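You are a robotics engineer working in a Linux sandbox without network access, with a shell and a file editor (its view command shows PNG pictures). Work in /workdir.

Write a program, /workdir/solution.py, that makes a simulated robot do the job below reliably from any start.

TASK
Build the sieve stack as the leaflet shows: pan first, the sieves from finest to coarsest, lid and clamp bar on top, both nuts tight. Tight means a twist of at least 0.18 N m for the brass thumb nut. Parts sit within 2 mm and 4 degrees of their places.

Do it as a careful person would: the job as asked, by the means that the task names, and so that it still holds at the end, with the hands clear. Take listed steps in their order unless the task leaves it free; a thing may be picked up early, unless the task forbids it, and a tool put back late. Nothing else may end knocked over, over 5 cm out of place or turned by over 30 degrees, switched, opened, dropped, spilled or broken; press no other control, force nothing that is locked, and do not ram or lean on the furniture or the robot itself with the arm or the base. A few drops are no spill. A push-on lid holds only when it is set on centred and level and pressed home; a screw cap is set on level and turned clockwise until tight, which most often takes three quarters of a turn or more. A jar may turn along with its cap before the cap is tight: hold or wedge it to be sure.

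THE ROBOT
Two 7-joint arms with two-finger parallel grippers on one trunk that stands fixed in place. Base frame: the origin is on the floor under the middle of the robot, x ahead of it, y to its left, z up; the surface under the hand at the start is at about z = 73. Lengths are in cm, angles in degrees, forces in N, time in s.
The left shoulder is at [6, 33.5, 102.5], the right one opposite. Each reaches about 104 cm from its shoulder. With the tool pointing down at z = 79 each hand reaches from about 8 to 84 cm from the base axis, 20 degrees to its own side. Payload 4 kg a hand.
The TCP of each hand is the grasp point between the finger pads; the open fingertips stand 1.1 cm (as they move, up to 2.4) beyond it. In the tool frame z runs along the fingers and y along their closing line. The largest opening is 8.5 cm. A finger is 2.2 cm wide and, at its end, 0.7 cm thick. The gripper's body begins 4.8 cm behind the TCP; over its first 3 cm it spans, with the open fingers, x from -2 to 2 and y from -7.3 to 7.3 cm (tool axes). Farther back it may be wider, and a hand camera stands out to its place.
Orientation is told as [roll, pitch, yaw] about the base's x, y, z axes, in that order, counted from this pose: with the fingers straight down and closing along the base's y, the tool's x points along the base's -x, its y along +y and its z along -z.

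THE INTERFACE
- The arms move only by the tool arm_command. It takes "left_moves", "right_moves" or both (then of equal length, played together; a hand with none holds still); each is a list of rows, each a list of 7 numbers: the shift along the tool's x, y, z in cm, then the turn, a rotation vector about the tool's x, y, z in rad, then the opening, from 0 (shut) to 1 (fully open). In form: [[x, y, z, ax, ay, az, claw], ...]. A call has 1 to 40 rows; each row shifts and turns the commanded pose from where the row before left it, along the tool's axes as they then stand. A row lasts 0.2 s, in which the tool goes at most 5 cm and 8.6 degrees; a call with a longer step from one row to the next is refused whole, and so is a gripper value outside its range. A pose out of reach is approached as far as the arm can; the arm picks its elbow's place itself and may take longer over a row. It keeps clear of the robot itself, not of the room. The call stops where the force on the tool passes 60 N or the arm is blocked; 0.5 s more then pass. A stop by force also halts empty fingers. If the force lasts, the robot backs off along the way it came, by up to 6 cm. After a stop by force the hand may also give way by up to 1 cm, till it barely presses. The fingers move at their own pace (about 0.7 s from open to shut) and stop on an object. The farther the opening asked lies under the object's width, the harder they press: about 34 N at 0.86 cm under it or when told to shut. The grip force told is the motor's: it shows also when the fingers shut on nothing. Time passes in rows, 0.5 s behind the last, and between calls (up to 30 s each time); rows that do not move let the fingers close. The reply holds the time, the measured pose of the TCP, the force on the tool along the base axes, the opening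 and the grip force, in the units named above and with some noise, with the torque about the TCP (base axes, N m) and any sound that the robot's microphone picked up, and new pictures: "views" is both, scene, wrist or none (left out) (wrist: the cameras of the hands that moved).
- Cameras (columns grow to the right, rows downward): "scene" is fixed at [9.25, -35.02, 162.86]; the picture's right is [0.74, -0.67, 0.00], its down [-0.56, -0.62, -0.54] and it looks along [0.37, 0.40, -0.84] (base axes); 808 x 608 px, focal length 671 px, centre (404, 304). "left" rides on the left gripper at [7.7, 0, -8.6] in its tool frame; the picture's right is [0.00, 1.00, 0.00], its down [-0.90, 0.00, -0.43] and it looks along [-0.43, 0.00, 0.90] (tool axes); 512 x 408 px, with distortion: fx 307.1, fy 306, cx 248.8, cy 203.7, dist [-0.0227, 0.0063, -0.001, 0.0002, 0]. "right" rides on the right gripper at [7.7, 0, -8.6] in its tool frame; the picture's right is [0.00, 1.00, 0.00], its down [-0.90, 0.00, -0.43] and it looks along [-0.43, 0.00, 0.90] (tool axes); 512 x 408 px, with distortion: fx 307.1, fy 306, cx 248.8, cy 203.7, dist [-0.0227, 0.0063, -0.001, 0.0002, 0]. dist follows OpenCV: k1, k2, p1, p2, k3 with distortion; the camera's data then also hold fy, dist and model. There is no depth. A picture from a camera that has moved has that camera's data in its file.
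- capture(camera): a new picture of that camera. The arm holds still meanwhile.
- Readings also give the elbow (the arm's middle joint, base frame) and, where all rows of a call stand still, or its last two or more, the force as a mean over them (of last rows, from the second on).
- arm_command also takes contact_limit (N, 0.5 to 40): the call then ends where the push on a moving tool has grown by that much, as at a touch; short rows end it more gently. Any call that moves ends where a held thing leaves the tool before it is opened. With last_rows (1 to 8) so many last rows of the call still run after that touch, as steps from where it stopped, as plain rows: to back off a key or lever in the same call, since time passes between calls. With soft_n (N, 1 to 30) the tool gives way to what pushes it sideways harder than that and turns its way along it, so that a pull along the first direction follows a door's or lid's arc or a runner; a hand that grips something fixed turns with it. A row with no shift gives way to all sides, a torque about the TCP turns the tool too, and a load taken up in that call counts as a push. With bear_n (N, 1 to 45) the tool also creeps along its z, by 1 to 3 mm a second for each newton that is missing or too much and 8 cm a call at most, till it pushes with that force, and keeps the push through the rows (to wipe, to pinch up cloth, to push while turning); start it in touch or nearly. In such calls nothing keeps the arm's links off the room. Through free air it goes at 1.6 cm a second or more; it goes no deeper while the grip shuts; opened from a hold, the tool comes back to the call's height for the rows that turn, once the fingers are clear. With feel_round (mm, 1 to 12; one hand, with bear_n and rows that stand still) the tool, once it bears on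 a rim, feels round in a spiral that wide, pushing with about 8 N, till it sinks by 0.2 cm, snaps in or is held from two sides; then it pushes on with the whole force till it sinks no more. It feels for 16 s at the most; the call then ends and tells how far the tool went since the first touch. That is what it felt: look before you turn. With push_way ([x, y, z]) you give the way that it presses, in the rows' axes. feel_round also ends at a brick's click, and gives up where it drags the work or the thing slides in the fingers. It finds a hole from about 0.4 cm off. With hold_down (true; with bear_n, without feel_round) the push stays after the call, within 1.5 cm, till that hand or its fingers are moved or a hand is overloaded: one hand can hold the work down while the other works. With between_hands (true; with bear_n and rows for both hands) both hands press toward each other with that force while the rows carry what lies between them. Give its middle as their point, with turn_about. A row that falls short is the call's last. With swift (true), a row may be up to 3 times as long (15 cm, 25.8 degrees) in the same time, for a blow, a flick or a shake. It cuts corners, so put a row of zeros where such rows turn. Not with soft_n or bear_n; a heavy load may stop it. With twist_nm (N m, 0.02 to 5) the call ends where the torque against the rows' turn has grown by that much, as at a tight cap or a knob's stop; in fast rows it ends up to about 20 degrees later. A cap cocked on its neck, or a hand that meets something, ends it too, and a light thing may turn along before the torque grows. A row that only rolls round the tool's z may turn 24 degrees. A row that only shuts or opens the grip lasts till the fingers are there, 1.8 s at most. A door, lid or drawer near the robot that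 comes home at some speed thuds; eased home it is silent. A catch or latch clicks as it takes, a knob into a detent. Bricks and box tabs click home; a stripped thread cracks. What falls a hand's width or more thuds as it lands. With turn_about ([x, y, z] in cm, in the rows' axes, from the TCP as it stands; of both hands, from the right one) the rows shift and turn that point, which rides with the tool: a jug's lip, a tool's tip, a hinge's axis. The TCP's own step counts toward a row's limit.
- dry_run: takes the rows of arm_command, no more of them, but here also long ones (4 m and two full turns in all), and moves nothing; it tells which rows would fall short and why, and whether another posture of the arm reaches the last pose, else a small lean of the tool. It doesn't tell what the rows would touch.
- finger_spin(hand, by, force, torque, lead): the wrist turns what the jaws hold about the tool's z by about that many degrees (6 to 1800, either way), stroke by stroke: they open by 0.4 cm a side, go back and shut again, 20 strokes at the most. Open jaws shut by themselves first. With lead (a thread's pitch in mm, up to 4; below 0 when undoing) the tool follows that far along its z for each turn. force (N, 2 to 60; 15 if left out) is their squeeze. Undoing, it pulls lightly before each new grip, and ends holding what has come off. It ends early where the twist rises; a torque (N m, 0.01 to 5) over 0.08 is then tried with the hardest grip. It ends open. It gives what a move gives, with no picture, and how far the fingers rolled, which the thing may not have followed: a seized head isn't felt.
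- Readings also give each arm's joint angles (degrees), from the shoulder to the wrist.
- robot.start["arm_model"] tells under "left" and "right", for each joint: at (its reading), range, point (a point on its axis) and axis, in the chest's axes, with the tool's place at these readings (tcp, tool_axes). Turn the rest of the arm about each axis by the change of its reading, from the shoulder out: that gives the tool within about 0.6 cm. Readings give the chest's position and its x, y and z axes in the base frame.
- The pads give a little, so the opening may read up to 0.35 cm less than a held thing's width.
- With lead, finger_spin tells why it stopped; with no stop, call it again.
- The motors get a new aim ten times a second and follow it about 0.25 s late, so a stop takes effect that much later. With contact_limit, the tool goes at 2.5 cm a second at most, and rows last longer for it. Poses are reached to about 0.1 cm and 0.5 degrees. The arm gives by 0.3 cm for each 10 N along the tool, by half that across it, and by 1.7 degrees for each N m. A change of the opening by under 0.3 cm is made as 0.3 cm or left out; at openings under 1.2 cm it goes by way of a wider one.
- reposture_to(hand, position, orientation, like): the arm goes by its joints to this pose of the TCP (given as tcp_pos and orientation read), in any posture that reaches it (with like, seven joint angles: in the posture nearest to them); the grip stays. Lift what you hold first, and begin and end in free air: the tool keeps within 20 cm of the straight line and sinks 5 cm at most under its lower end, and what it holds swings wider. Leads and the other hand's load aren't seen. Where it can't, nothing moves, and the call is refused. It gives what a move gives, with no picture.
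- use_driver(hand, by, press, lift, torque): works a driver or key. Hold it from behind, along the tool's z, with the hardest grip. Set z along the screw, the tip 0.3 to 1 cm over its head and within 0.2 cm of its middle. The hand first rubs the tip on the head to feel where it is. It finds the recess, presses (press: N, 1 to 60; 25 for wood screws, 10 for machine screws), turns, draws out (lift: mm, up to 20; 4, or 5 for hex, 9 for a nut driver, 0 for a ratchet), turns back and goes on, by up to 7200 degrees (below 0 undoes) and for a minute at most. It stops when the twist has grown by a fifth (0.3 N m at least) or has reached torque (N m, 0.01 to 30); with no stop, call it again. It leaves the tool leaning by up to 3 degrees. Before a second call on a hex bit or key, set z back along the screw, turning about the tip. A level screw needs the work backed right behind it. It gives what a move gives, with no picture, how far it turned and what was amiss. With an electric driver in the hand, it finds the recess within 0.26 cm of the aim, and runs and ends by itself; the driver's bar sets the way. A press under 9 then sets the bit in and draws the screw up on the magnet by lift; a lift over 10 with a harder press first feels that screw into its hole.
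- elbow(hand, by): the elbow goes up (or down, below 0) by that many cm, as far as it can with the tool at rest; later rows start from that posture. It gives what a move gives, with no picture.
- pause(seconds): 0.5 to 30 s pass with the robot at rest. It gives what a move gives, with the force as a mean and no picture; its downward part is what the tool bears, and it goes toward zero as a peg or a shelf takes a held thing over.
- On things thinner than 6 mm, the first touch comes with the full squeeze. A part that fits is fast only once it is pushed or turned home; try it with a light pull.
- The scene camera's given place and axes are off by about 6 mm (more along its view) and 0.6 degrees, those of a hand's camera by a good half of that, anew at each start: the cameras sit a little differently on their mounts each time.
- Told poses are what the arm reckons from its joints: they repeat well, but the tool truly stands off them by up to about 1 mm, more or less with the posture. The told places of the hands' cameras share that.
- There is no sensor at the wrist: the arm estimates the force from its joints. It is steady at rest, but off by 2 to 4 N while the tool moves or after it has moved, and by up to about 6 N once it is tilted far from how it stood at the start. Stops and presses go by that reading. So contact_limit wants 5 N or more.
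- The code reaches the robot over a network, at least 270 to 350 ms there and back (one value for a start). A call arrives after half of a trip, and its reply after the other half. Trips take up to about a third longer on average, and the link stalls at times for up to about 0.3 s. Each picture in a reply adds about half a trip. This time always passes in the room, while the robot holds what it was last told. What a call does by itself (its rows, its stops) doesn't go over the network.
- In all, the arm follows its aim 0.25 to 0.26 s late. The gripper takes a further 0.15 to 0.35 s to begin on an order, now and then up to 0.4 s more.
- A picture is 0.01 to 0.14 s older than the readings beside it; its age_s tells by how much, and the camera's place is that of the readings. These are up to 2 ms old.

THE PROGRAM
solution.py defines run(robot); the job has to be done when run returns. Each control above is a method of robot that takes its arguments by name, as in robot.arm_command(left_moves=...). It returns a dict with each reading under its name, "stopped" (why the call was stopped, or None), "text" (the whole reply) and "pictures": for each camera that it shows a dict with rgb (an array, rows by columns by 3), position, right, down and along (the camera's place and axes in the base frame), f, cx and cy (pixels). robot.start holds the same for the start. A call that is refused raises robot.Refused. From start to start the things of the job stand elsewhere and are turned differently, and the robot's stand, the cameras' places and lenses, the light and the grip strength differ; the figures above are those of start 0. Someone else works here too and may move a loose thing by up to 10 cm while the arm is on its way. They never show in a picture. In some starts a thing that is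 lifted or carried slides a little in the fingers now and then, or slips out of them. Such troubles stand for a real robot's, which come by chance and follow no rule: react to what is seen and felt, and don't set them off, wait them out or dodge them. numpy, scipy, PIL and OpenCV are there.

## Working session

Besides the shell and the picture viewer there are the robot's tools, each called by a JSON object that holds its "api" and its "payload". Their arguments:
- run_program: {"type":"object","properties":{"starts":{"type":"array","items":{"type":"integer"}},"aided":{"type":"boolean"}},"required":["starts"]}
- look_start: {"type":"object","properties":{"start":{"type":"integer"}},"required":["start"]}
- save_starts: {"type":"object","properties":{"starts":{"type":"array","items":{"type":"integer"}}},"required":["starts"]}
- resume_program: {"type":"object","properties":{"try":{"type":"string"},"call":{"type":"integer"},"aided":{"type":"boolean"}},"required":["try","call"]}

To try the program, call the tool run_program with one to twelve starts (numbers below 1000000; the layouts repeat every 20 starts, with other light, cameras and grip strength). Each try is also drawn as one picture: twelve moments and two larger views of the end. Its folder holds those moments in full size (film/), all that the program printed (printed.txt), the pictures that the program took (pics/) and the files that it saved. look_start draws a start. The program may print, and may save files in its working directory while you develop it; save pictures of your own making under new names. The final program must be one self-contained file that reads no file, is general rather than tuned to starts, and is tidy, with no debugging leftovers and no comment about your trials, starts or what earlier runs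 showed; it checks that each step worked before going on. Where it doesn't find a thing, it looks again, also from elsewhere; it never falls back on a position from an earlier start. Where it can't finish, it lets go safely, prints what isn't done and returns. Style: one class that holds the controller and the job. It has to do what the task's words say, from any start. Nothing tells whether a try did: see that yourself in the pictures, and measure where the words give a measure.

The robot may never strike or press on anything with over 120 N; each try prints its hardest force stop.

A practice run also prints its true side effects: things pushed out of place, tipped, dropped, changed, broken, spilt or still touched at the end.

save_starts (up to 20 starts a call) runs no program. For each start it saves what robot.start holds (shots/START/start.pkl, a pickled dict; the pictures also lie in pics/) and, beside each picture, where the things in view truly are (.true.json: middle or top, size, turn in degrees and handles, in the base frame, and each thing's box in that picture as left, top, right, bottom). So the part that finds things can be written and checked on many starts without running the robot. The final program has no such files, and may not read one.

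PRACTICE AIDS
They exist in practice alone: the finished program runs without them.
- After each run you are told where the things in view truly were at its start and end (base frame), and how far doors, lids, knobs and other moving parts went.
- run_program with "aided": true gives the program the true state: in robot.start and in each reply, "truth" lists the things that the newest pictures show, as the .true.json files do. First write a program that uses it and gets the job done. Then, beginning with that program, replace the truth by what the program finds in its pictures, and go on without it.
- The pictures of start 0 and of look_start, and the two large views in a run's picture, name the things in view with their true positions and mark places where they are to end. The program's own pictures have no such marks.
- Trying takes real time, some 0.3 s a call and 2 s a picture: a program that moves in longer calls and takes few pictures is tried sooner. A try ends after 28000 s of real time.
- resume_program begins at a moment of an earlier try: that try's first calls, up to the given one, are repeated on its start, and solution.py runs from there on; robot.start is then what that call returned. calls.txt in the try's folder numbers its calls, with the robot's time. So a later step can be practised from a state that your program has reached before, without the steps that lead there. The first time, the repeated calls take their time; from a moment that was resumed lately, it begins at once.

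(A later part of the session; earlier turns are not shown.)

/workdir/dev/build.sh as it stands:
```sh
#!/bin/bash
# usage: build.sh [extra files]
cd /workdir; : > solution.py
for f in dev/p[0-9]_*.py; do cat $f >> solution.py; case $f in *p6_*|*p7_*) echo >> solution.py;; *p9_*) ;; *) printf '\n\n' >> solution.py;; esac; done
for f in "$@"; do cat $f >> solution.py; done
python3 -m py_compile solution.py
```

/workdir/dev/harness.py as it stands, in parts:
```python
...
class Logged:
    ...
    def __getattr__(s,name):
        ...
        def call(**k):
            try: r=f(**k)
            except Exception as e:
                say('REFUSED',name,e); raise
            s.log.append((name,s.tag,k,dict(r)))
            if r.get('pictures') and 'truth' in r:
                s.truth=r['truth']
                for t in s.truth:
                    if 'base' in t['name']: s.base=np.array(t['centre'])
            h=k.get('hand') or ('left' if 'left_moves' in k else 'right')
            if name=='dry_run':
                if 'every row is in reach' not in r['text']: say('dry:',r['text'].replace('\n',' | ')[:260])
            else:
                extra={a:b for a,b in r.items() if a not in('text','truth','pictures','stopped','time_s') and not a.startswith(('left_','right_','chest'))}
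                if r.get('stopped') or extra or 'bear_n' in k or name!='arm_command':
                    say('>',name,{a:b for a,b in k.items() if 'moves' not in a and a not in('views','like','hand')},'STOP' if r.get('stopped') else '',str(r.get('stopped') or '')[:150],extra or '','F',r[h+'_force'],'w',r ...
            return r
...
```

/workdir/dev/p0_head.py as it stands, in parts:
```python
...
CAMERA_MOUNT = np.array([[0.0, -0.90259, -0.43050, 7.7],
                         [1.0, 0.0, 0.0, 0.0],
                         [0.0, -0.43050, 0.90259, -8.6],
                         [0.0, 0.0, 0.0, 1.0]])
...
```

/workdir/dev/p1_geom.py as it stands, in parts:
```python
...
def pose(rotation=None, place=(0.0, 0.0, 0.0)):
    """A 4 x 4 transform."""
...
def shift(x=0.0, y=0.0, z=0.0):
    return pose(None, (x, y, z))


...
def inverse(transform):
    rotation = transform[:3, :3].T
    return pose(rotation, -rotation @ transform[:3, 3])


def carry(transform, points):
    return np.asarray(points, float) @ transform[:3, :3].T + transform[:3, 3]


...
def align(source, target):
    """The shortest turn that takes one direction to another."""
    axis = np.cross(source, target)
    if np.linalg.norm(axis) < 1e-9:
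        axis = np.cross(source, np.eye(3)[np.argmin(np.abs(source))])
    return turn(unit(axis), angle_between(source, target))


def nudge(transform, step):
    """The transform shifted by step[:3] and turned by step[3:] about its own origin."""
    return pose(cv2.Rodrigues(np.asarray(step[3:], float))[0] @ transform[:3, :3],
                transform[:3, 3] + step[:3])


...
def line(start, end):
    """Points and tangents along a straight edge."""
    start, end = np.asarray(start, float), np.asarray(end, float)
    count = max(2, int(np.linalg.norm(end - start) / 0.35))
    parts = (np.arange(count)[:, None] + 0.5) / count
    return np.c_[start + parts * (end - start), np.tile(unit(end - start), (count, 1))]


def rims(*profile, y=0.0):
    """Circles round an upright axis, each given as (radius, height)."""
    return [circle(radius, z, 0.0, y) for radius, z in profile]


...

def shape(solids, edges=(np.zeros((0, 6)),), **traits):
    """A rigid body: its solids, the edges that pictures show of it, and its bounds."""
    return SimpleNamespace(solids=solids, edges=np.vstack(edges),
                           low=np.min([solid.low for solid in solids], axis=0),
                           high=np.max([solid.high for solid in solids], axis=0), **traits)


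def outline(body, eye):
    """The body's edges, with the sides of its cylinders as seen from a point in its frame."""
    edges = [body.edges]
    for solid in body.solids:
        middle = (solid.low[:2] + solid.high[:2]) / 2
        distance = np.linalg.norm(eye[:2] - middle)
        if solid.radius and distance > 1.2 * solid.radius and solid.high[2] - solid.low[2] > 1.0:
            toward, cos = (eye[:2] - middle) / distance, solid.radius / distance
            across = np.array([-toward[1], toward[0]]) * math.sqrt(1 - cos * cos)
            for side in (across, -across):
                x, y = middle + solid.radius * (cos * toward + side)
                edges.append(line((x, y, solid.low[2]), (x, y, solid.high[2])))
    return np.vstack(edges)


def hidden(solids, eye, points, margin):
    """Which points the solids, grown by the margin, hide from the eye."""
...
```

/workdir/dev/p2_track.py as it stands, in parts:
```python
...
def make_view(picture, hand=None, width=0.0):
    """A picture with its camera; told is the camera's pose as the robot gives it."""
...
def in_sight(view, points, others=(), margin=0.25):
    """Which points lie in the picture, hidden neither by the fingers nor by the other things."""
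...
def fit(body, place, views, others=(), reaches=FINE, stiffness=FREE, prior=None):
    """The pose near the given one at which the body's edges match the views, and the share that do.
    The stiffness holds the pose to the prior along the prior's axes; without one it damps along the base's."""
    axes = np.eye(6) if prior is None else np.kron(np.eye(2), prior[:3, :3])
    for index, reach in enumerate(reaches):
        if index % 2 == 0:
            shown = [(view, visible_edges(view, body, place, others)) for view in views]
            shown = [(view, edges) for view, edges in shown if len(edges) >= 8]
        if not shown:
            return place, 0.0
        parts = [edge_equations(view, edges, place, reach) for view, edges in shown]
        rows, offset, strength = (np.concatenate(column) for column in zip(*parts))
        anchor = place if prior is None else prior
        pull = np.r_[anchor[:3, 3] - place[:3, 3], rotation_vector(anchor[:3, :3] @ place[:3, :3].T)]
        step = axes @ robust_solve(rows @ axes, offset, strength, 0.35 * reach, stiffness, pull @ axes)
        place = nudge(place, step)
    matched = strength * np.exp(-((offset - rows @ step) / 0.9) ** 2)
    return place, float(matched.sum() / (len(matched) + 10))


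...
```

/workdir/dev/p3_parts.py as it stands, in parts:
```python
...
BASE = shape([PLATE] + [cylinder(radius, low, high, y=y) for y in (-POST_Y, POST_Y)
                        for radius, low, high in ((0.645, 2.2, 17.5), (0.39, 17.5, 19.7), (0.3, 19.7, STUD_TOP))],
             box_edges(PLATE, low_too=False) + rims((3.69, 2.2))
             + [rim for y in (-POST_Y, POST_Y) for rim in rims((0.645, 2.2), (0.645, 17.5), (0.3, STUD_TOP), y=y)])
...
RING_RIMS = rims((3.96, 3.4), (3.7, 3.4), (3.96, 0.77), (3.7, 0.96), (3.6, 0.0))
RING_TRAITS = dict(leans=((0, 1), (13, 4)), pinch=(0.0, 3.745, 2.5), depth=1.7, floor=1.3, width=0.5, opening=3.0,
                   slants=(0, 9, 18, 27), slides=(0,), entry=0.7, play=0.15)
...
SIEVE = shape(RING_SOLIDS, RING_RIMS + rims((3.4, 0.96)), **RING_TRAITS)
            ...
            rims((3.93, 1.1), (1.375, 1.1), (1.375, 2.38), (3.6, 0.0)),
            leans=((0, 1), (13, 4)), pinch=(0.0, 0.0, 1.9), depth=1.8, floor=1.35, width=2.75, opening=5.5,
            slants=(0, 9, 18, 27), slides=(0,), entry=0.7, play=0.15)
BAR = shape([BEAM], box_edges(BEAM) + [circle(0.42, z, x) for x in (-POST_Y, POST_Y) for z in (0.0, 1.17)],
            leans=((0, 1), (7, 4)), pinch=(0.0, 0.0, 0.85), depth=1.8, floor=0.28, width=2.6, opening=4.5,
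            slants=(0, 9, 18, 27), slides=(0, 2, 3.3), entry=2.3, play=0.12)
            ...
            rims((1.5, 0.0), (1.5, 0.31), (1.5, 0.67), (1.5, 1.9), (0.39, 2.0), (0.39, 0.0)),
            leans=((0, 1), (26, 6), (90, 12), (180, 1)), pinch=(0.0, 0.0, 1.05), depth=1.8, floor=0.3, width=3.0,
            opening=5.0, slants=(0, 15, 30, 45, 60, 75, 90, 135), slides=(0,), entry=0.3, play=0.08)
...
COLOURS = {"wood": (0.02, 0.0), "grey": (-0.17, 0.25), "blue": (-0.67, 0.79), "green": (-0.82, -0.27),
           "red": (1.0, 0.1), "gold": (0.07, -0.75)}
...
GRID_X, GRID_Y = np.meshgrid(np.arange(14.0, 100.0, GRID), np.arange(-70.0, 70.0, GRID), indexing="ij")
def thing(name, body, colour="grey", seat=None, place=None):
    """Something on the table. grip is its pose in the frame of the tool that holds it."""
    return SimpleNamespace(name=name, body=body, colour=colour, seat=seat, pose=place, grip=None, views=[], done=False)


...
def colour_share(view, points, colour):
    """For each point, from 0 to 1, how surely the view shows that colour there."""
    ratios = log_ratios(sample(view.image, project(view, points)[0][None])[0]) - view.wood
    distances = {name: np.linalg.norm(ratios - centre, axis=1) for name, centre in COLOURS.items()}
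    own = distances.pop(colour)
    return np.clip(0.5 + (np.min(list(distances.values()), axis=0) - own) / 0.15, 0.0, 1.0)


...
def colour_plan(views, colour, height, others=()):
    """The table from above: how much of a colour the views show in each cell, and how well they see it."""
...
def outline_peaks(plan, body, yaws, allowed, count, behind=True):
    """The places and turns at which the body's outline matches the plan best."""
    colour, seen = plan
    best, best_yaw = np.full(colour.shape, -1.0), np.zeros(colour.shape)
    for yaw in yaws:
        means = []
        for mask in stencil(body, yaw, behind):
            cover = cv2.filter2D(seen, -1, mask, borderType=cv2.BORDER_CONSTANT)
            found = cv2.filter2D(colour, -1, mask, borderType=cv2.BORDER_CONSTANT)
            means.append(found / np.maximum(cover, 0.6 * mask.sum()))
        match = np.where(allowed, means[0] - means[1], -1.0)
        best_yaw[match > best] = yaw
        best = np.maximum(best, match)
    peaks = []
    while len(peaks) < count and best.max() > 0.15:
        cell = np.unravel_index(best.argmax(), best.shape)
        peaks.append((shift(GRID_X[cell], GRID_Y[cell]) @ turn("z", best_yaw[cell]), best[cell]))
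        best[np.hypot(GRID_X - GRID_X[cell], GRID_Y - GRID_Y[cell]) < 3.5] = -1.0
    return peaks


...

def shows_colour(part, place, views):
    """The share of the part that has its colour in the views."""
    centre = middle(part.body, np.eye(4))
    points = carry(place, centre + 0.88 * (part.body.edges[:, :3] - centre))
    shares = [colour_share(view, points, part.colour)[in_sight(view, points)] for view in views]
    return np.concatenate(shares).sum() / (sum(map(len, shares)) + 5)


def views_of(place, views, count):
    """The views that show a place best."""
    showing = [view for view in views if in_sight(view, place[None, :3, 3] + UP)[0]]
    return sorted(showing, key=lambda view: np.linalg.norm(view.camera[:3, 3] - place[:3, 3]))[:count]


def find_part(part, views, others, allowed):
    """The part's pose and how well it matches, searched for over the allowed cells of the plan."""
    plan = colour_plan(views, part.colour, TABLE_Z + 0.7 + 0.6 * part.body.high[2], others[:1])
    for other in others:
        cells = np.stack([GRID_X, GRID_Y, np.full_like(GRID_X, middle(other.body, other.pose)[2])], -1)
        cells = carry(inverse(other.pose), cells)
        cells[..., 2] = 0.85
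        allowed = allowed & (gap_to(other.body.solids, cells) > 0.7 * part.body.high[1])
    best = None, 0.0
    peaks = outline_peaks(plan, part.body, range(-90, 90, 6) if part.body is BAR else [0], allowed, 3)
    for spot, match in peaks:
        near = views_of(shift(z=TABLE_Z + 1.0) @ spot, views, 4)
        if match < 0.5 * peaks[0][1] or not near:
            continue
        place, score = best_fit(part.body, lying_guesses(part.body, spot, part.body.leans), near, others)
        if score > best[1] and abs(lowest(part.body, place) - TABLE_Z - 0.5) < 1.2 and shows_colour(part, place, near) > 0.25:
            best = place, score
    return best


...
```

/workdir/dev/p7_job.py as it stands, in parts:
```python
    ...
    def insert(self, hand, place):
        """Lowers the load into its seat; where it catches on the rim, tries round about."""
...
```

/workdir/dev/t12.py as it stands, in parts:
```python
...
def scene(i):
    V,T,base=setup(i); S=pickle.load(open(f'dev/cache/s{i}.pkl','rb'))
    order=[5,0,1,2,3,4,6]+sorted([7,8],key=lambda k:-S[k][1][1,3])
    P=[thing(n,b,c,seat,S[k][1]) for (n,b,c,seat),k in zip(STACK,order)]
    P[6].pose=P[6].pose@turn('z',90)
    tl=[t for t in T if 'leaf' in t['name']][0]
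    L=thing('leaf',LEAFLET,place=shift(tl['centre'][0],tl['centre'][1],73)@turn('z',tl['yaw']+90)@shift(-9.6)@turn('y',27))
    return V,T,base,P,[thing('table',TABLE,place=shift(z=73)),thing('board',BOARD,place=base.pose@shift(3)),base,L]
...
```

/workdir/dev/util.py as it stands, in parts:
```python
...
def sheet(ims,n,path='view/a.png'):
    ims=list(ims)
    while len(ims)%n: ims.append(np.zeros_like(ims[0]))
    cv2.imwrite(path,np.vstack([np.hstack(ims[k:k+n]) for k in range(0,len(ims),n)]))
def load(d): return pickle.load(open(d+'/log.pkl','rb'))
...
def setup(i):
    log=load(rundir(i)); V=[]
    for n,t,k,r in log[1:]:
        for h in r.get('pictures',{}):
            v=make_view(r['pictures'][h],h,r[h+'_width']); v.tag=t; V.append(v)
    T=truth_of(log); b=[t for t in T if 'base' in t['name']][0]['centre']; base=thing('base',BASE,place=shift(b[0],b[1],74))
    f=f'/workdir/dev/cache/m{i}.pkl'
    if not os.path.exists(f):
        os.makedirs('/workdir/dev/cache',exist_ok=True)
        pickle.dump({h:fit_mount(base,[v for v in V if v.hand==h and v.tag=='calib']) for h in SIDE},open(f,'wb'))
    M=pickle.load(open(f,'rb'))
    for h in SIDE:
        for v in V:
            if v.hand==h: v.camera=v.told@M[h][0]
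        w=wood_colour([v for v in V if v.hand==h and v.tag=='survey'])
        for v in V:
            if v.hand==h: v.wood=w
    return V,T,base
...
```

```bash
cd /workdir && cut -c1-230 runs/011_start0/trace.txt | head -50; echo; cut -c1-200 runs/011_start18/trace.txt | sed -n '1,4p;14,28p'
```

```text
   0     0  locate_base 
   2     0    > arm_command {}   {"right joints allow a turn about the tool's z of": [310.0, -100.0]} F [1.1, -1.3, -2.9] w 8.51 p [42.0, -19.97, 106.08]
   4     2    > arm_command {}   {"left joints allow a turn about the tool's z of": [100.0, -310.0]} F [1.4, 1.3, 0.5] w 8.51 p [42.03, 20.05, 106.0]
   4     5  take_stock 
   6     5    > arm_command {}   {"right joints allow a turn about the tool's z of": [260.0, -160.0]} F [1.7, -0.4, -0.8] w 8.51 p [41.98, -30.15, 99.89]
   8     9    > arm_command {}   {"left joints allow a turn about the tool's z of": [120.0, -350.0]} F [-1.8, -0.9, 1.8] w 8.51 p [43.51, 8.77, 99.01]
  10    11    > arm_command {}   {"left joints allow a turn about the tool's z of": [180.0, -290.0]} F [-0.8, 2.3, -0.2] w 8.51 p [43.48, 8.8, 98.98]
  12    14    > arm_command {}   {"left joints allow a turn about the tool's z of": [240.0, -230.0]} F [0.1, 1.6, 0.9] w 8.51 p [43.5, 8.8, 99.05]
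  14    18    > arm_command {}   {"left joints allow a turn about the tool's z of": [300.0, -170.0]} F [-0.9, 0.3, 1.3] w 8.51 p [43.49, 8.84, 99.1]
  16    21    > arm_command {}   {"left joints allow a turn about the tool's z of": [140.0, -230.0]} F [1.5, -0.1, -0.8] w 8.51 p [54.94, 4.01, 100.82]
  18    25    > arm_command {}   {"left joints allow a turn about the tool's z of": [130.0, -290.0]} F [0.0, -1.9, 2.1] w 8.51 p [45.33, -1.64, 98.09]
  20    29    > arm_command {}   {"left joints allow a turn about the tool's z of": [120.0, -300.0]} F [-1.7, 1.6, -0.8] w 8.51 p [51.29, 8.7, 101.24]
  22    31    > arm_command {}   {"left joints allow a turn about the tool's z of": [120.0, -310.0]} F [-1.5, 1.8, 2.4] w 8.51 p [43.91, 9.1, 100.82]
  22    34    calibrate left 8 views offset [0.   0.   0.07] base [48.52  4.08 74.  ] true [48.5  4.  83.9]
  24    34    > arm_command {}   {"left joints allow a turn about the tool's z of": [60.0, -320.0]} F [-0.3, 0.5, -1.2] w 8.51 p [60.93, 9.82, 99.75]
  26    37    > arm_command {}   {"left joints allow a turn about the tool's z of": [90.0, -350.0]} F [-1.8, 0.3, 3.0] w 8.51 p [56.89, 29.48, 97.95]
  28    40    > arm_command {}   {"left joints allow a turn about the tool's z of": [130.0, -330.0]} F [-1.8, 0.9, 1.1] w 8.51 p [51.51, 38.18, 97.01]
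  30    43    > arm_command {}   {"left joints allow a turn about the tool's z of": [190.0, -280.0]} F [-1.4, 1.4, 1.6] w 8.51 p [49.44, 22.28, 96.99]
  32    45    > arm_command {}   {"left joints allow a turn about the tool's z of": [150.0, -270.0]} F [-0.1, 1.2, 0.3] w 8.51 p [41.99, 37.97, 100.02]
  34    48    > arm_command {}   {"right joints allow a turn about the tool's z of": [290.0, -110.0]} F [-0.2, -2.9, -0.9] w 8.51 p [43.45, -0.82, 98.94]
  36    51    > arm_command {}   {"right joints allow a turn about the tool's z of": [230.0, -170.0]} F [0.8, -1.6, -1.8] w 8.51 p [43.4, -0.85, 98.99]
  38    54    > arm_command {}   {"right joints allow a turn about the tool's z of": [170.0, -230.0]} F [-0.6, -1.5, -0.8] w 8.51 p [43.43, -0.88, 99.03]
  40    57    > arm_command {}   {"right joints allow a turn about the tool's z of": [110.0, -290.0]} F [-0.2, -2.0, -2.0] w 8.51 p [43.42, -0.86, 99.0]
  42    60    > arm_command {}   {"right joints allow a turn about the tool's z of": [190.0, -190.0]} F [0.7, -3.8, -2.6] w 8.51 p [41.87, 6.61, 100.81]
  44    65    > arm_command {}   {"right joints allow a turn about the tool's z of": [240.0, -130.0]} F [0.3, -4.0, -0.4] w 8.51 p [45.31, 9.62, 97.93]
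  46    68    > arm_command {}   {"right joints allow a turn about the tool's z of": [280.0, -120.0]} F [2.3, 0.0, -1.0] w 8.51 p [51.22, -0.72, 101.29]
  46    70    calibrate right 7 views offset [ 0.07  0.1  -0.03] base [48.52  4.08 74.  ] true [48.5  4.  83.9]
  48    70    > arm_command {}   {"right joints allow a turn about the tool's z of": [300.0, -70.0]} F [0.4, -0.7, -1.6] w 8.51 p [60.78, -1.72, 99.84]
  50    74    > arm_command {}   {"right joints allow a turn about the tool's z of": [340.0, -90.0]} F [1.4, -0.2, 0.0] w 8.51 p [56.88, -21.37, 97.97]
  52    76    > arm_command {}   {"right joints allow a turn about the tool's z of": [280.0, -150.0]} F [0.5, -0.4, -0.7] w 8.51 p [51.36, -30.1, 96.98]
  54    79    > arm_command {}   {"right joints allow a turn about the tool's z of": [270.0, -190.0]} F [1.2, -1.6, -0.1] w 8.51 p [49.31, -14.26, 96.95]
  54    82    find finest sieve True 0.60 at [13.32 15.21  1.7 ] tilt 0.0 | true [13.4 15.2  1.7] tilt 0 err [-0.08  0.01 -0.  ]
  54    82    find fine sieve True 0.57 at [ -4.01 -34.43   1.7 ] tilt 0.0 | true [ -4.1 -34.5   1.7] tilt 0 err [ 0.09  0.07 -0.  ]
  54    82    find medium sieve True 0.56 at [ 3.79 34.27  1.7 ] tilt 0.0 | true [ 3.8 34.3  1.7] tilt 0 err [-0.01 -0.03  0.  ]
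  54    82    find coarse sieve True 0.67 at [-2.98 17.51  1.7 ] tilt 0.0 | true [-3.  17.5  1.7] tilt 0 err [0.02 0.01 0.  ]
  54    82    find lid True 0.81 at [  7.64 -25.11   1.19] tilt 0.0 | true [  7.6 -25.2   1.2] tilt 0 err [ 0.04  0.09 -0.01]
  54    82    find pan True 0.60 at [ -5.44 -22.39   1.7 ] tilt 0.0 | true [ -5.5 -22.4   1.7] tilt 0 err [0.06 0.01 0.  ]
  54    82    find clamp bar True 0.67 at [12.91 -2.18  0.57] tilt 1.5 | true [12.9 -2.2  0.6] tilt 0 err [ 0.01  0.02 -0.03]
  54    82    find left nut True 0.61 at [16.41 25.88  0.45] tilt 20.8 | true [16.4 25.9  0.5] tilt 23 err [ 0.01 -0.02 -0.05]
  54    82    find right nut True 0.46 at [ 16.76 -35.3    0.1 ] tilt 105.3 | true [ 17.1 -35.3   0.5] tilt 91 err [-0.34 -0.   -0.4 ]
  54    82  install pan
  54    82    pick_up pan
  54    82      plan right slant 9 lean 9 direct True
  56    82      > arm_command {}   {"right joints allow a turn about the tool's z of": [300.0, -170.0]} F [1.4, -0.6, 0.4] w 3.0 p [46.66, -17.0, 84.1]
  56   105      track True first 0.53 last 0.55 at [ -5.45 -22.38   1.7 ] tilt 0.0 | true [ -5.5 -22.4   1.7] tilt 0 err [0.05 0.02 0.  ]
  57   105      > arm_command {}   {"right joints allow a turn about the tool's z of": [280.0, -190.0]} F [2.0, 0.4, -1.1] w 3.0 p [46.61, -19.01, 81.13]
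  58   107      > arm_command {'contact_limit': 10.0}   {"right joints allow a turn about the tool's z of": [280.0, -190.0]} F [1.2, -0.6, 0.7] w 3.0 p [46.49, -19.39, 78.24]
  58   110      track False first 0.07 last 0.07 at [ -5.45 -22.38   1.7 ] tilt 0.0 | true [ -1.2 -23.1   1.7] tilt 0 err [-4.25  0.72  0.  ]
  59   110      > arm_command {}   {"right joints allow a turn about the tool's z of": [280.0, -190.0]} F [1.2, -0.5, 0.8] w 3.0 p [46.49, -19.39, 78.25]
  60   111      > arm_command {}   {"right joints allow a turn about the tool's z of": [280.0, -190.0]} F [0.7, -2.3, -2.6] w 3.0 p [46.84, -18.5, 84.09]

   0     0  locate_base 
   0     0    reposture  right
   1     0      > arm_command {}   {"right joints allow a turn about the tool's z of": [350.0, -50.0]} F [0.1, 0.0, 0.0] w 8.53 p [42.84, -33.53, 109.95]
   2     1      > reposture_to {'position': [42.0, -20.0, 106.0], 'orientation': [0.0, 0.0, -25.0]}    F [-0.4, -0.3, 0.7] w 8.53 p [42.01, -19.95, 106.02]
  20    33    > arm_command {}   {"left joints allow a turn about the tool's z of": [110.0, -260.0]} F [-1.0, 0.8, 0.5] w 8.53 p [50.23, -11.4, 98.05]
  22    36    > arm_command {}   {"left joints allow a turn about the tool's z of": [90.0, -290.0]} F [0.2, -0.6, -2.1] w 8.53 p [56.33, -1.34, 101.27]
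  24    39    > arm_command {}   {"left joints allow a turn about the tool's z of": [110.0, -330.0]} F [-1.2, -1.3, -1.4] w 8.53 p [48.95, -1.01, 100.97]
  24    42    calibrate left 8 views offset [0.  0.  0.1] base [53.43 -6.07 74.  ] true [53.5 -6.  83.9]
  26    42    > arm_command {}   {"left joints allow a turn about the tool's z of": [50.0, -310.0]} F [-0.1, 2.4, -1.9] w 8.53 p [62.81, 1.53, 99.75]
  28    45    > arm_command {}   {"left joints allow a turn about the tool's z of": [70.0, -330.0]} F [-1.5, -0.3, -0.6] w 8.53 p [61.89, 19.44, 97.94]
  30    48    > arm_command {}   {"left joints allow a turn about the tool's z of": [140.0, -300.0]} F [-1.8, 0.1, -2.0] w 8.53 p [56.45, 28.14, 97.04]
  32    50    > arm_command {}   {"left joints allow a turn about the tool's z of": [180.0, -250.0]} F [-0.1, -0.5, -1.5] w 8.53 p [54.46, 12.26, 96.84]
  34    53    > arm_command {}   {"left joints allow a turn about the tool's z of": [90.0, -270.0]} F [-2.4, -0.2, 1.0] w 8.53 p [42.0, 27.98, 99.95]
  36    56    > arm_command {}   {"right joints allow a turn about the tool's z of": [350.0, -110.0]} F [-0.1, 0.2, 0.9] w 8.53 p [48.54, -11.29, 99.11]
  38    60    > arm_command {}   {"right joints allow a turn about the tool's z of": [290.0, -170.0]} F [1.2, -0.8, 0.5] w 8.53 p [48.5, -11.25, 98.96]
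  40    63    > arm_command {}   {"right joints allow a turn about the tool's z of": [230.0, -230.0]} F [0.2, 0.1, 1.2] w 8.53 p [48.49, -11.2, 98.95]
  42    66    > arm_command {}   {"right joints allow a turn about the tool's z of": [170.0, -290.0]} F [0.6, -1.0, 0.0] w 8.53 p [48.53, -11.24, 98.88]
  44    69    > arm_command {}   {"right joints allow a turn about the tool's z of": [270.0, -160.0]} F [1.3, -2.3, 0.3] w 8.53 p [47.0, -3.69, 100.8]
  46    74    > arm_command {}   {"right joints allow a turn about the tool's z of": [290.0, -120.0]} F [0.9, -0.7, -0.2] w 8.53 p [50.42, -0.8, 97.94]
```

```bash
cd /workdir && sed -i "s/not a.startswith(('left_','right_','chest'))}/not a.startswith(('left_','right_','chest')) and 'allow' not in a}/" dev/harness.py && cat > dev/tr.sh <<'E'
#!/bin/bash
# compact trace: tr.sh dir [from-pattern]
grep -v "{}   {\"\|10.0}   {\"" $1/trace.txt | sed -n "/${2:-install}/,\$p" | sed -e "s/{\"[a-z]* joints allow[^}]*}//" -e 's/  */ /g' -e 's/\[ /[/g' | cut -c1-${W:-190}
E
chmod +x dev/tr.sh; dev/tr.sh runs/011_start0; echo; dev/tr.sh runs/011_start18 | head -12;  echo; dev/tr.sh runs/011_start4 | head -9; echo;  dev/tr.sh runs/011_start8 "install finest" | head -9
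```

```text
 54 82 install pan
 54 82 pick_up pan
 54 82 plan right slant 9 lean 9 direct True
 56 105 track True first 0.53 last 0.55 at [-5.45 -22.38 1.7 ] tilt 0.0 | true [-5.5 -22.4 1.7] tilt 0 err [0.05 0.02 0. ]
 58 110 track False first 0.07 last 0.07 at [-5.45 -22.38 1.7 ] tilt 0.0 | true [-1.2 -23.1 1.7] tilt 0 err [-4.25 0.72 0. ]
 60 112 search pan
 64 119 find pan True 0.68 at [-1.23 -23.07 1.7 ] tilt 0.0 | true [-1.2 -23.1 1.7] tilt 0 err [-0.03 0.03 -0. ]
 64 119 pick_up pan
 64 119 plan right slant 9 lean 9 direct True
 66 124 track True first 0.67 last 0.65 at [-1.23 -23.08 1.7 ] tilt 0.0 | true [-1.2 -23.1 1.7] tilt 0 err [-0.03 0.02 -0. ]
 68 128 track True first 0.57 last 0.58 at [-1.23 -23.08 1.7 ] tilt 0.0 | true [-1.2 -23.1 1.7] tilt 0 err [-0.03 0.02 -0. ]
 70 131 search pan
 74 138 find pan True 0.80 at [-1.22 -23.11 1.7 ] tilt 0.0 | true [-1.2 -23.1 1.7] tilt 0 err [-0.02 -0.01 -0. ]
 74 138 pick_up pan
 74 138 plan right slant 9 lean 9 direct True
 76 143 track True first 0.67 last 0.72 at [-1.24 -23.11 1.7 ] tilt 0.0 | true [-1.2 -23.1 1.7] tilt 0 err [-0.04 -0.01 -0. ]
 78 148 track True first 0.56 last 0.64 at [-1.25 -23.12 1.7 ] tilt 0.0 | true [-1.2 -23.1 1.7] tilt 0 err [-0.05 -0.02 -0. ]
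 80 151 search pan
 84 159 find pan True 0.77 at [-1.23 -23.12 1.7 ] tilt 0.0 | true [-1.2 -23.1 1.7] tilt 0 err [-0.03 -0.02 -0. ]
 84 159 pick_up pan
 84 159 plan right slant 9 lean 9 direct True
 86 164 track True first 0.67 last 0.70 at [-1.25 -23.13 1.7 ] tilt 0.0 | true [-1.2 -23.1 1.7] tilt 0 err [-0.05 -0.03 -0. ]
 88 168 track True first 0.58 last 0.64 at [-1.26 -23.14 1.7 ] tilt 0.0 | true [-1.2 -23.1 1.7] tilt 0 err [-0.06 -0.04 -0. ]
 90 172 check_grip True w0.45 sc 0.45/0.45 grip [0.42 -3.75 4.04] lean 8.4 at [-1.25 -23.15 5.87] tilt 0.5 | true [-1.2 -23.1 5.8] tilt 1 err [-0.05 -0.05 0.07]
 92 180 check_grip True w0.45 sc 0.51/0.52 grip [0.43 -3.74 4.01] lean 8.5 at [0.01 -0.11 5.33] tilt 0.2 | true [-0.1 -0.1 5.3] tilt 1 err [0.11 -0.01 0.03]
 92 180 insert pan right
 94 182 > arm_command {'contact_limit': 7.0} STOP stopped in row 11 (right hand): the force on the tool changed by as much as was asked; the commanded pose now lies on the row's line, as far
 94 185 check_grip True w0.45 sc 0.45/0.46 grip [0.42 -3.74 3.99] lean 8.3 at [0.02 0.04 3.34] tilt 0.1 | true [0. 0. 3.3] tilt 1 err [0.02 0.04 0.04]
 94 185 lower height 0.14
 96 188 sits_at True [-0.02 0.09 0. ] 0.0 0.57; [0.02 0.11 0.08] 0.1 0.63; at [-0. -0. 3.2] tilt 0.0 | true [0. 0. 3.2] tilt 0 err [-0. -0. 0.]
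 96 188 install finest sieve
 96 188 pick_up finest sieve
 96 188 plan left slant 0 lean 0 direct True
 100 196 track True first 0.66 last 0.59 at [13.33 15.19 1.7 ] tilt 0.0 | true [13.4 15.2 1.7] tilt 0 err [-0.07 -0.01 -0. ]
 102 200 track True first 0.59 last 0.57 at [13.33 15.17 1.7 ] tilt 0.0 | true [13.4 15.2 1.7] tilt 0 err [-0.07 -0.03 -0. ]
 104 203 search finest sieve
 108 209 find finest sieve False 0.65 
 116 222 find finest sieve False 0.62 
 126 236 find finest sieve False 0.62 
 126 236 withdraw 
 128 239 end wall 353

 56 92 install pan
 56 92 pick_up pan
 56 92 plan right slant 9 lean 9 direct True
 58 116 track True first 0.58 last 0.59 at [-2.95 -17.48 1.7 ] tilt 0.0 | true [-3. -17.5 1.7] tilt 0 err [0.05 0.02 -0. ]
 60 121 track True first 0.58 last 0.55 at [-2.95 -17.49 1.7 ] tilt 0.0 | true [-3. -17.5 1.7] tilt 0 err [0.05 0.01 -0. ]
 62 124 search pan
 66 131 find pan True 0.74 at [-2.97 -17.53 1.7 ] tilt 0.0 | true [-3. -17.5 1.7] tilt 0 err [0.03 -0.03 -0. ]
 66 131 pick_up pan
 66 131 plan right slant 9 lean 9 direct True
 68 136 track True first 0.57 last 0.67 at [-2.97 -17.54 1.7 ] tilt 0.0 | true [-3. -17.5 1.7] tilt 0 err [0.03 -0.04 -0. ]
 70 140 track True first 0.53 last 0.60 at [-2.97 -17.54 1.7 ] tilt 0.0 | true [-3. -17.5 1.7] tilt 0 err [0.03 -0.04 -0. ]
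 72 143 search pan

 54 84 install pan
 54 84 pick_up pan
 54 84 plan right slant 9 lean 9 direct True
 56 110 track True first 0.62 last 0.50 at [-5.71 -16.61 1.7 ] tilt 0.0 | true [-5.8 -16.6 1.7] tilt 0 err [0.09 -0.01 -0. ]
 56 110 pick_up pan
 56 110 plan right slant 9 lean 9 direct True
 58 112 track True first 0.60 last 0.49 at [-5.77 -16.65 1.7 ] tilt 0.0 | true [-5.8 -16.6 1.7] tilt 0 err [0.03 -0.05 -0. ]
 60 119 track True first 0.55 last 0.45 at [-5.8 -16.66 1.65] tilt 0.6 | true [-5.8 -16.6 1.7] tilt 0 err [0. -0.06 -0.05]
 62 123 search pan

 86 171 install finest sieve
 86 171 pick_up finest sieve
 86 171 plan left slant 0 lean 0 direct True
 90 178 track True first 0.67 last 0.62 at [8.49 21.01 1.7 ] tilt 0.0 | true [8.5 21. 1.7] tilt 0 err [-0.01 0.01 -0. ]
 92 182 track True first 0.66 last 0.56 at [8.5 20.99 1.7 ] tilt 0.0 | true [8.5 21. 1.7] tilt 0 err [-0. -0.01 -0. ]
 94 185 search finest sieve
 98 191 find finest sieve True 0.69 at [8.49 21.01 1.7 ] tilt 0.0 | true [8.5 21. 1.7] tilt 0 err [-0.01 0.01 -0. ]
 98 191 pick_up finest sieve
 98 191 plan left slant 0 lean 0 direct True
```

```bash
cd /workdir && cat >> dev/util.py <<'E'
def replay(d):
    """views by call number, calibrated as the run had them"""
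    log=load(d); st=pickle.load(open(d+'/state.pkl','rb')); V={}
    for i,(n,t,k,r) in enumerate(log):
        for h in (r.get('pictures') or {}) if i else ():
            v=make_view(r['pictures'][h],h,r[h+'_width']); v.tag=t; told=shift(*st['offset'][h])@v.told
            v.camera,v.tool,v.wood=told@st['mount'][h],told@inverse(CAMERA_MOUNT),st['wood'].get(h); v.truth=r.get('truth'); V[i]=v
    return log,V,thing('base',BASE,place=st['base'])
def show(views,n=3,scale=1):
    sheet([cv2.resize(np.clip(v.image[...,::-1],0,255).astype(np.uint8),None,fx=scale,fy=scale) for v in views],n)
E
sed -i 's/^for f in sorted(glob.glob(D+.\/p\[0-9\]_\*.py.)): exec.*/for f in sorted(glob.glob(D+"\/p[0-5]_*.py")): exec(compile(open(f).read(),f,"exec"))/' dev/util.py; head -3 dev/util.py
python3 - <<'E'
import sys; sys.path.insert(0,'/workdir/dev')
from util import *
log,V,base=replay('runs/011_start0')
vs=[V[i] for i in V if 104<i<=108]
p=thing('b',SIEVE,'blue')
print(find_part(p,vs,[base],GRID_X>0))
plan=colour_plan(vs,'blue',75.7,[base]); print(outline_peaks(plan,SIEVE,[0],GRID_X>0,3))
print(shows_colour(p,shift(61.9,19.2,74),vs),vs[0].wood)
show(vs,2)
E
```

```text
import sys, pickle, json, glob, time, os
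D=os.path.dirname(os.path.abspath(__file__))
for f in sorted(glob.glob(D+"/p[0-5]_*.py")): exec(compile(open(f).read(),f,"exec"))
(None, 0.0)
[(array([[ 1. ,  0. ,  0. , 62. ],
       [ 0. ,  1. ,  0. , 19.2],
       [ 0. ,  0. ,  1. ,  0. ],
       [ 0. ,  0. ,  0. ,  1. ]]), np.float64(0.2169921096858985))]
0.24531006471229824 [ 0.171 -0.299]
```

View /workdir/view/a.png

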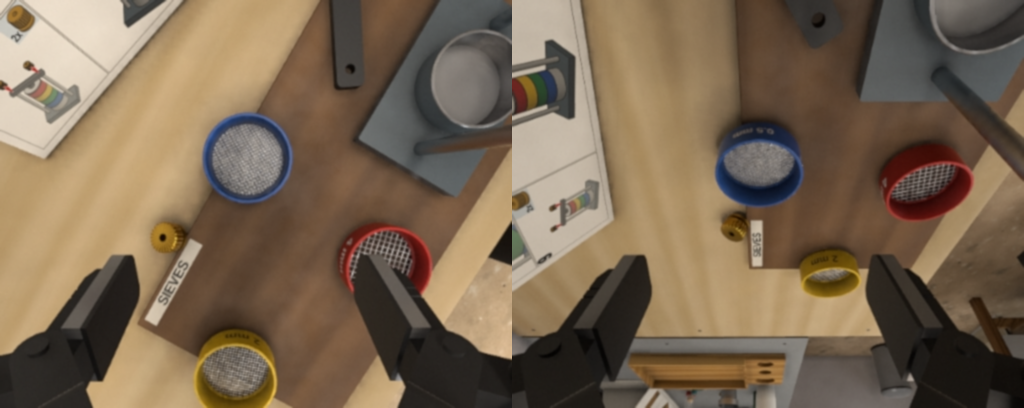

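```bash
cd /workdir && cat > dev/ed.py <<'E'
def sub(f,a,b):
    f='/workdir/dev/'+f; s=open(f).read(); assert s.count(a)==1,(f,a,s.count(a)); open(f,'w').write(s.replace(a,b))
def between(f,a,b,new):
    f='/workdir/dev/'+f; s=open(f).read(); i=s.index(a); j=s.index(b,i+1) if b else len(s); open(f,'w').write(s[:i]+new+s[j:])
E
python3 - <<'E'
import sys; sys.path.insert(0,'/workdir/dev')
from ed import *
between('p1_geom.py','def shape(','def outline(','''def shape(solids, edges=(np.zeros((0, 6)),), **traits):
    """A rigid body: its solids, the edges that pictures show of it, its bounds and whether it is round."""
    low, high = np.min([solid.low for solid in solids], axis=0), np.max([solid.high for solid in solids], axis=0)
    return SimpleNamespace(solids=solids, edges=np.vstack(edges), low=low, high=high,
                           round=all(solid.radius for solid in solids), **traits)


''')
sub('p2_track.py','''        place = nudge(place, step)
    matched''','''        moved = nudge(place, step)
        place = pose((align(place[:3, 2], moved[:3, 2]) @ place)[:3, :3], moved[:3, 3]) if body.round else moved
    matched''')
between('p3_parts.py','def shows_colour','def views_of','''def shows_colour(part, place, views):
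    """The share of the part's painted faces that has its colour in the views."""
    shares = []
    for view in views:
        points = part.body.paint[:, :3]
        eye = carry(inverse(place), view.camera[:3, 3])
        points = carry(place, points[~hidden(part.body.solids, eye, points, -0.02)])
        points = points[in_sight(view, points)]
        shares += list(colour_share(view, points, part.colour)) if len(points) else []
    return sum(shares) / (len(shares) + 5)


''')
sub('p3_parts.py','best.max() > 0.15:','best.max() > 0.08:')
sub('p3_parts.py','''RING_TRAITS = dict(leans''','''RING_TRAITS = dict(paint=np.vstack(rims((3.83, 3.4), (3.96, 1.5), (3.96, 2.7), (3.7, 1.7), (3.7, 2.7))),
                   leans''')
sub('p3_parts.py','''            leans=((0, 1), (13, 4)), pinch=(0.0, 0.0, 1.9)''','''            paint=np.vstack(rims((3.4, 1.1), (2.2, 1.1), (3.0, 0.0))),
            leans=((0, 1), (13, 4)), pinch=(0.0, 0.0, 1.9)''')
sub('p3_parts.py','''            leans=((0, 1), (7, 4))''','''            paint=np.vstack([line((-5.5, y, z), (5.5, y, z)) for y, z in ((0, 0), (0, 1.17), (-1.3, 0.6), (1.3, 0.6))]),
            leans=((0, 1), (7, 4))''')
sub('p3_parts.py','''            leans=((0, 1), (26, 6)''','''            paint=np.vstack(rims((0.9, 0.0), (0.9, 2.0), (1.5, 1.3))),
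            leans=((0, 1), (26, 6)''')
sub('p3_parts.py','''#   leans ''','''#   paint    points on the faces that have its colour
#   leans ''')
sub('p3_parts.py','shows_colour(part, place, near) > 0.25','shows_colour(part, place, near) > 0.4')
E
cat > dev/t13.py <<'E'
from t12 import *
def one(i):
    V,T,base,P,fixed=scene(i); vs=[v for v in V if v.tag in('calib','survey')]
    for p,q in zip(P,pickle.load(open(f'dev/cache/c{i}.pkl','rb'))): p.pose=q
    return [[shows_colour(p,p.pose,views_of(p.pose,vs,4)) for p in P],[min(shows_colour(p,p.pose,[v]) for v in views_of(p.pose,[v for v in V if isinstance(v.tag,tuple)],1)) for p in P],
      [max(shows_colour(thing('x',p.body,c),p.pose,views_of(p.pose,vs,4)) for c in COLOURS if c!=p.colour) for p in P]]
from multiprocessing import Pool
with Pool(2) as P: R=np.array(P.map(one,range(20)))
print(R[:,0].min(0),R[:,1].min(0),R[:,2].max(0),sep='\n')
E
python3 dev/t13.py; dev/build.sh dev/harness.py
```

```text
multiprocessing.pool.RemoteTraceback: 
"""
Traceback (most recent call last):
  File "/workdir/dev/t13.py", line 5, in one
    return [[shows_colour(p,p.pose,views_of(p.pose,vs,4)) for p in P],[min(shows_colour(p,p.pose,[v]) for v in views_of(p.pose,[v for v in V if isinstance(v.tag,tuple)],1)) for p in P],
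                                                                       ~~~^^^^^^^^^^^^^^^^^^^^^^^^^^^^^^^^^^^^^^^^^^^^^^^^^^^^^^^^^^^^^^^^^^^^^^^^^^^^^^^^^^^^^^^^^^^^^^^^^^
ValueError: min() iterable argument is empty
"""

The above exception was the direct cause of the following exception:

Traceback (most recent call last):
  File "/workdir/dev/t13.py", line 8, in <module>
    with Pool(2) as P: R=np.array(P.map(one,range(20)))
                                  ~~~~~^^^^^^^^^^^^^^^
ValueError: min() iterable argument is empty
```

```bash
cd /workdir && sed -i 's/\[min(shows_colour(p,p.pose,\[v\]) for v in views_of(p.pose,\[v for v in V if isinstance(v.tag,tuple)\],1)) for p in P\]/[min([shows_colour(p,p.pose,[v]) for v in views_of(p.pose,[v for v in V if isinstance(v.tag,tuple)],1)]+[1]) for p in P]/' dev/t13.py && python3 dev/t13.py; dev/build.sh dev/harness.py
```

```text
[0.532 0.568 0.728 0.887 0.78  0.983 0.543 0.543 0.66 ]
[0.623 0.688 0.823 0.929 0.846 0.904 0.463 0.514 0.542]
[0.462 0.426 0.167 0.107 0.201 0.006 0.436 0.417 0.306]
```

```bash
cd /workdir && sed -i 's/shows_colour(part, place, near) > 0.4/shows_colour(part, place, near) > 0.3/' dev/p3_parts.py && dev/build.sh dev/harness.py
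```

```text
(no output)
```

{"api": "run_program", "payload": {"starts": [0,8,18,4], "aided": true}}

```text
start 0: the program ran to its end; ended at 937 s after 268 calls; force stops 0; side effects: none; picture: runs/012_start0/film.png
truly, at the start (base frame, cm): bottom pan middle [43.0, -18.4, 75.7], turned 19.0 degrees; finest sieve middle [61.9, 19.2, 75.7], turned 8.0 degrees; fine sieve middle [44.4, -30.5, 75.7], turned 107.0 degrees; medium sieve middle [52.3, 38.3, 75.7], turned -161.0 degrees; coarse sieve middle [45.5, 21.5, 75.7], turned -75.0 degrees; sieve lid middle [56.1, -21.2, 75.2], turned 59.0 degrees; clamp bar middle [61.4, 1.8, 74.6], turned -55.0 degrees; brass thumb nut middle [64.9, 29.9, 74.5], turned 148.0 degrees; brass thumb nut middle [65.6, -31.3, 74.5], turned 82.0 degrees; grader base middle [48.5, 4.0, 83.9], turned -90.0 degrees; sieves board middle [51.5, 4.0, 73.5], turned -90.0 degrees; sieve stack leaflet middle [84.5, 6.7, 86.3], turned -103.0 degrees
truly, at the end (base frame, cm): bottom pan middle [49.2, 3.6, 77.2], turned 163.0 degrees; finest sieve middle [49.3, 3.6, 79.9], turned 18.0 degrees; fine sieve middle [49.2, 3.6, 82.6], turned -37.0 degrees; medium sieve middle [49.2, 3.5, 85.3], turned 179.0 degrees; coarse sieve middle [49.1, 3.5, 88.0], turned -53.0 degrees; sieve lid middle [49.1, 3.5, 90.2], turned 143.0 degrees; clamp bar middle [49.2, 3.5, 92.1], turned 85.0 degrees; brass thumb nut middle [49.8, 9.9, 93.7], turned -85.0 degrees; brass thumb nut middle [48.6, -2.8, 93.7], turned 30.0 degrees; grader base middle [49.2, 3.5, 83.9], turned -95.0 degrees; sieves board middle [51.5, 4.0, 73.5], turned -90.0 degrees
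The stack is built and both nuts are tight.

start 8: the program ran to its end; ended at 1043 s after 330 calls; force stops 0; side effects: none; picture: runs/012_start8/film.png
truly, at the start (base frame, cm): bottom pan middle [46.6, -11.7, 75.7], turned 63.0 degrees; finest sieve middle [62.0, 25.0, 75.7], turned -86.0 degrees; fine sieve middle [50.6, -31.8, 75.7], turned 22.0 degrees; medium sieve middle [47.6, 37.5, 75.7], turned -58.0 degrees; coarse sieve middle [45.3, 20.6, 75.7], turned 4.0 degrees; sieve lid middle [61.9, -16.8, 75.2], turned -73.0 degrees; clamp bar middle [68.1, 5.9, 74.6], turned -70.0 degrees; brass thumb nut middle [66.8, 37.9, 75.0], turned -31.0 degrees; brass thumb nut middle [63.3, -31.6, 75.0], turned 90.0 degrees; grader base middle [53.5, 4.0, 83.9], turned -90.0 degrees; sieves board middle [56.5, 4.0, 73.5], turned -90.0 degrees
truly, at the end (base frame, cm): bottom pan middle [54.0, 4.4, 77.2], turned -158.0 degrees; finest sieve middle [54.1, 4.4, 79.9], turned -65.0 degrees; fine sieve middle [54.1, 4.4, 82.6], turned 179.0 degrees; medium sieve middle [54.1, 4.5, 85.3], turned -38.0 degrees; coarse sieve middle [54.1, 4.4, 88.0], turned 83.0 degrees; sieve lid middle [54.1, 4.4, 90.2], turned 23.0 degrees; clamp bar middle [54.1, 4.4, 92.1], turned -85.0 degrees; brass thumb nut middle [53.5, 10.8, 93.7], turned 106.0 degrees; brass thumb nut middle [46.1, -2.7, 75.0], turned -1.0 degrees; grader base middle [54.1, 4.4, 83.9], turned -85.0 degrees
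Stopped: the right nut does not get tight.
Not done: right nut.

start 18: the program ran to its end; ended at 881 s after 247 calls; force stops 0; side effects: none; picture: runs/012_start18/film.png
truly, at the start (base frame, cm): bottom pan middle [50.5, -23.5, 75.7], turned -90.0 degrees; finest sieve middle [45.8, 30.6, 75.6], turned -176.0 degrees; fine sieve middle [46.7, -35.2, 75.7], turned 85.0 degrees; medium sieve middle [60.3, 31.1, 75.5], turned -75.0 degrees; coarse sieve middle [47.6, 12.2, 75.7], turned 4.0 degrees; sieve lid middle [59.2, -41.4, 75.2], turned 124.0 degrees; clamp bar middle [67.5, -3.8, 74.6], turned -117.0 degrees; brass thumb nut middle [59.8, 19.6, 75.0], turned 79.0 degrees; brass thumb nut middle [69.8, -22.7, 74.5], turned 154.0 degrees; grader base middle [53.5, -6.0, 83.9], turned -90.0 degrees; sieves board middle [56.5, -6.0, 73.5], turned -90.0 degrees
truly, at the end (base frame, cm): bottom pan middle [53.6, -6.0, 77.2], turned 46.0 degrees; finest sieve middle [53.6, -5.9, 79.9], turned 169.0 degrees; fine sieve middle [53.5, -6.0, 82.6], turned -124.0 degrees; medium sieve middle [53.6, -5.9, 85.3], turned -63.0 degrees; coarse sieve middle [53.6, -5.9, 88.0], turned 78.0 degrees; sieve lid middle [53.7, -5.8, 90.2], turned -86.0 degrees; clamp bar middle [53.6, -6.0, 92.1], turned -90.0 degrees; brass thumb nut middle [53.6, 0.5, 93.7], turned -131.0 degrees; brass thumb nut middle [53.6, -12.3, 93.7], turned -18.0 degrees; grader base middle [53.6, -5.9, 83.9], turned -90.0 degrees
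The stack is built and both nuts are tight.

start 4: the program ran to its end; ended at 816 s after 304 calls; force stops 0; side effects: none; picture: runs/012_start4/film.png
truly, at the start (base frame, cm): bottom pan middle [47.7, -12.6, 75.7], turned 47.0 degrees; finest sieve middle [68.3, 23.3, 75.7], turned -113.0 degrees; fine sieve middle [43.4, -31.1, 75.5], turned -41.0 degrees; medium sieve middle [50.8, 38.0, 75.7], turned 119.0 degrees; coarse sieve middle [44.9, 25.5, 75.7], turned 150.0 degrees; sieve lid middle [68.2, -16.6, 75.2], turned 5.0 degrees; clamp bar middle [68.9, 1.7, 74.5], turned 105.0 degrees; brass thumb nut middle [59.8, 39.5, 75.0], turned -74.0 degrees; brass thumb nut middle [57.7, -34.1, 74.5], turned 12.0 degrees; grader base middle [53.5, 4.0, 83.9], turned -90.0 degrees; sieves board middle [56.5, 4.0, 73.5], turned -90.0 degrees
truly, at the end (base frame, cm): bottom pan middle [54.2, 4.5, 77.2], turned -179.0 degrees; finest sieve middle [54.2, 4.5, 79.9], turned -100.0 degrees; fine sieve middle [54.2, 4.5, 82.6], turned 33.0 degrees; medium sieve middle [54.2, 4.5, 85.3], turned 86.0 degrees; coarse sieve middle [54.2, 4.5, 88.0], turned 136.0 degrees; sieve lid middle [54.2, 4.6, 90.2], turned 33.0 degrees; clamp bar middle [54.2, 4.4, 92.1], turned 88.0 degrees; brass thumb nut middle [54.3, 10.8, 93.7], turned 115.0 degrees; brass thumb nut middle [57.7, -34.1, 74.5], turned 12.0 degrees; grader base middle [54.2, 4.5, 83.9], turned -91.0 degrees
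Stopped: the right nut could not be fitted.
Not done: right nut.
```

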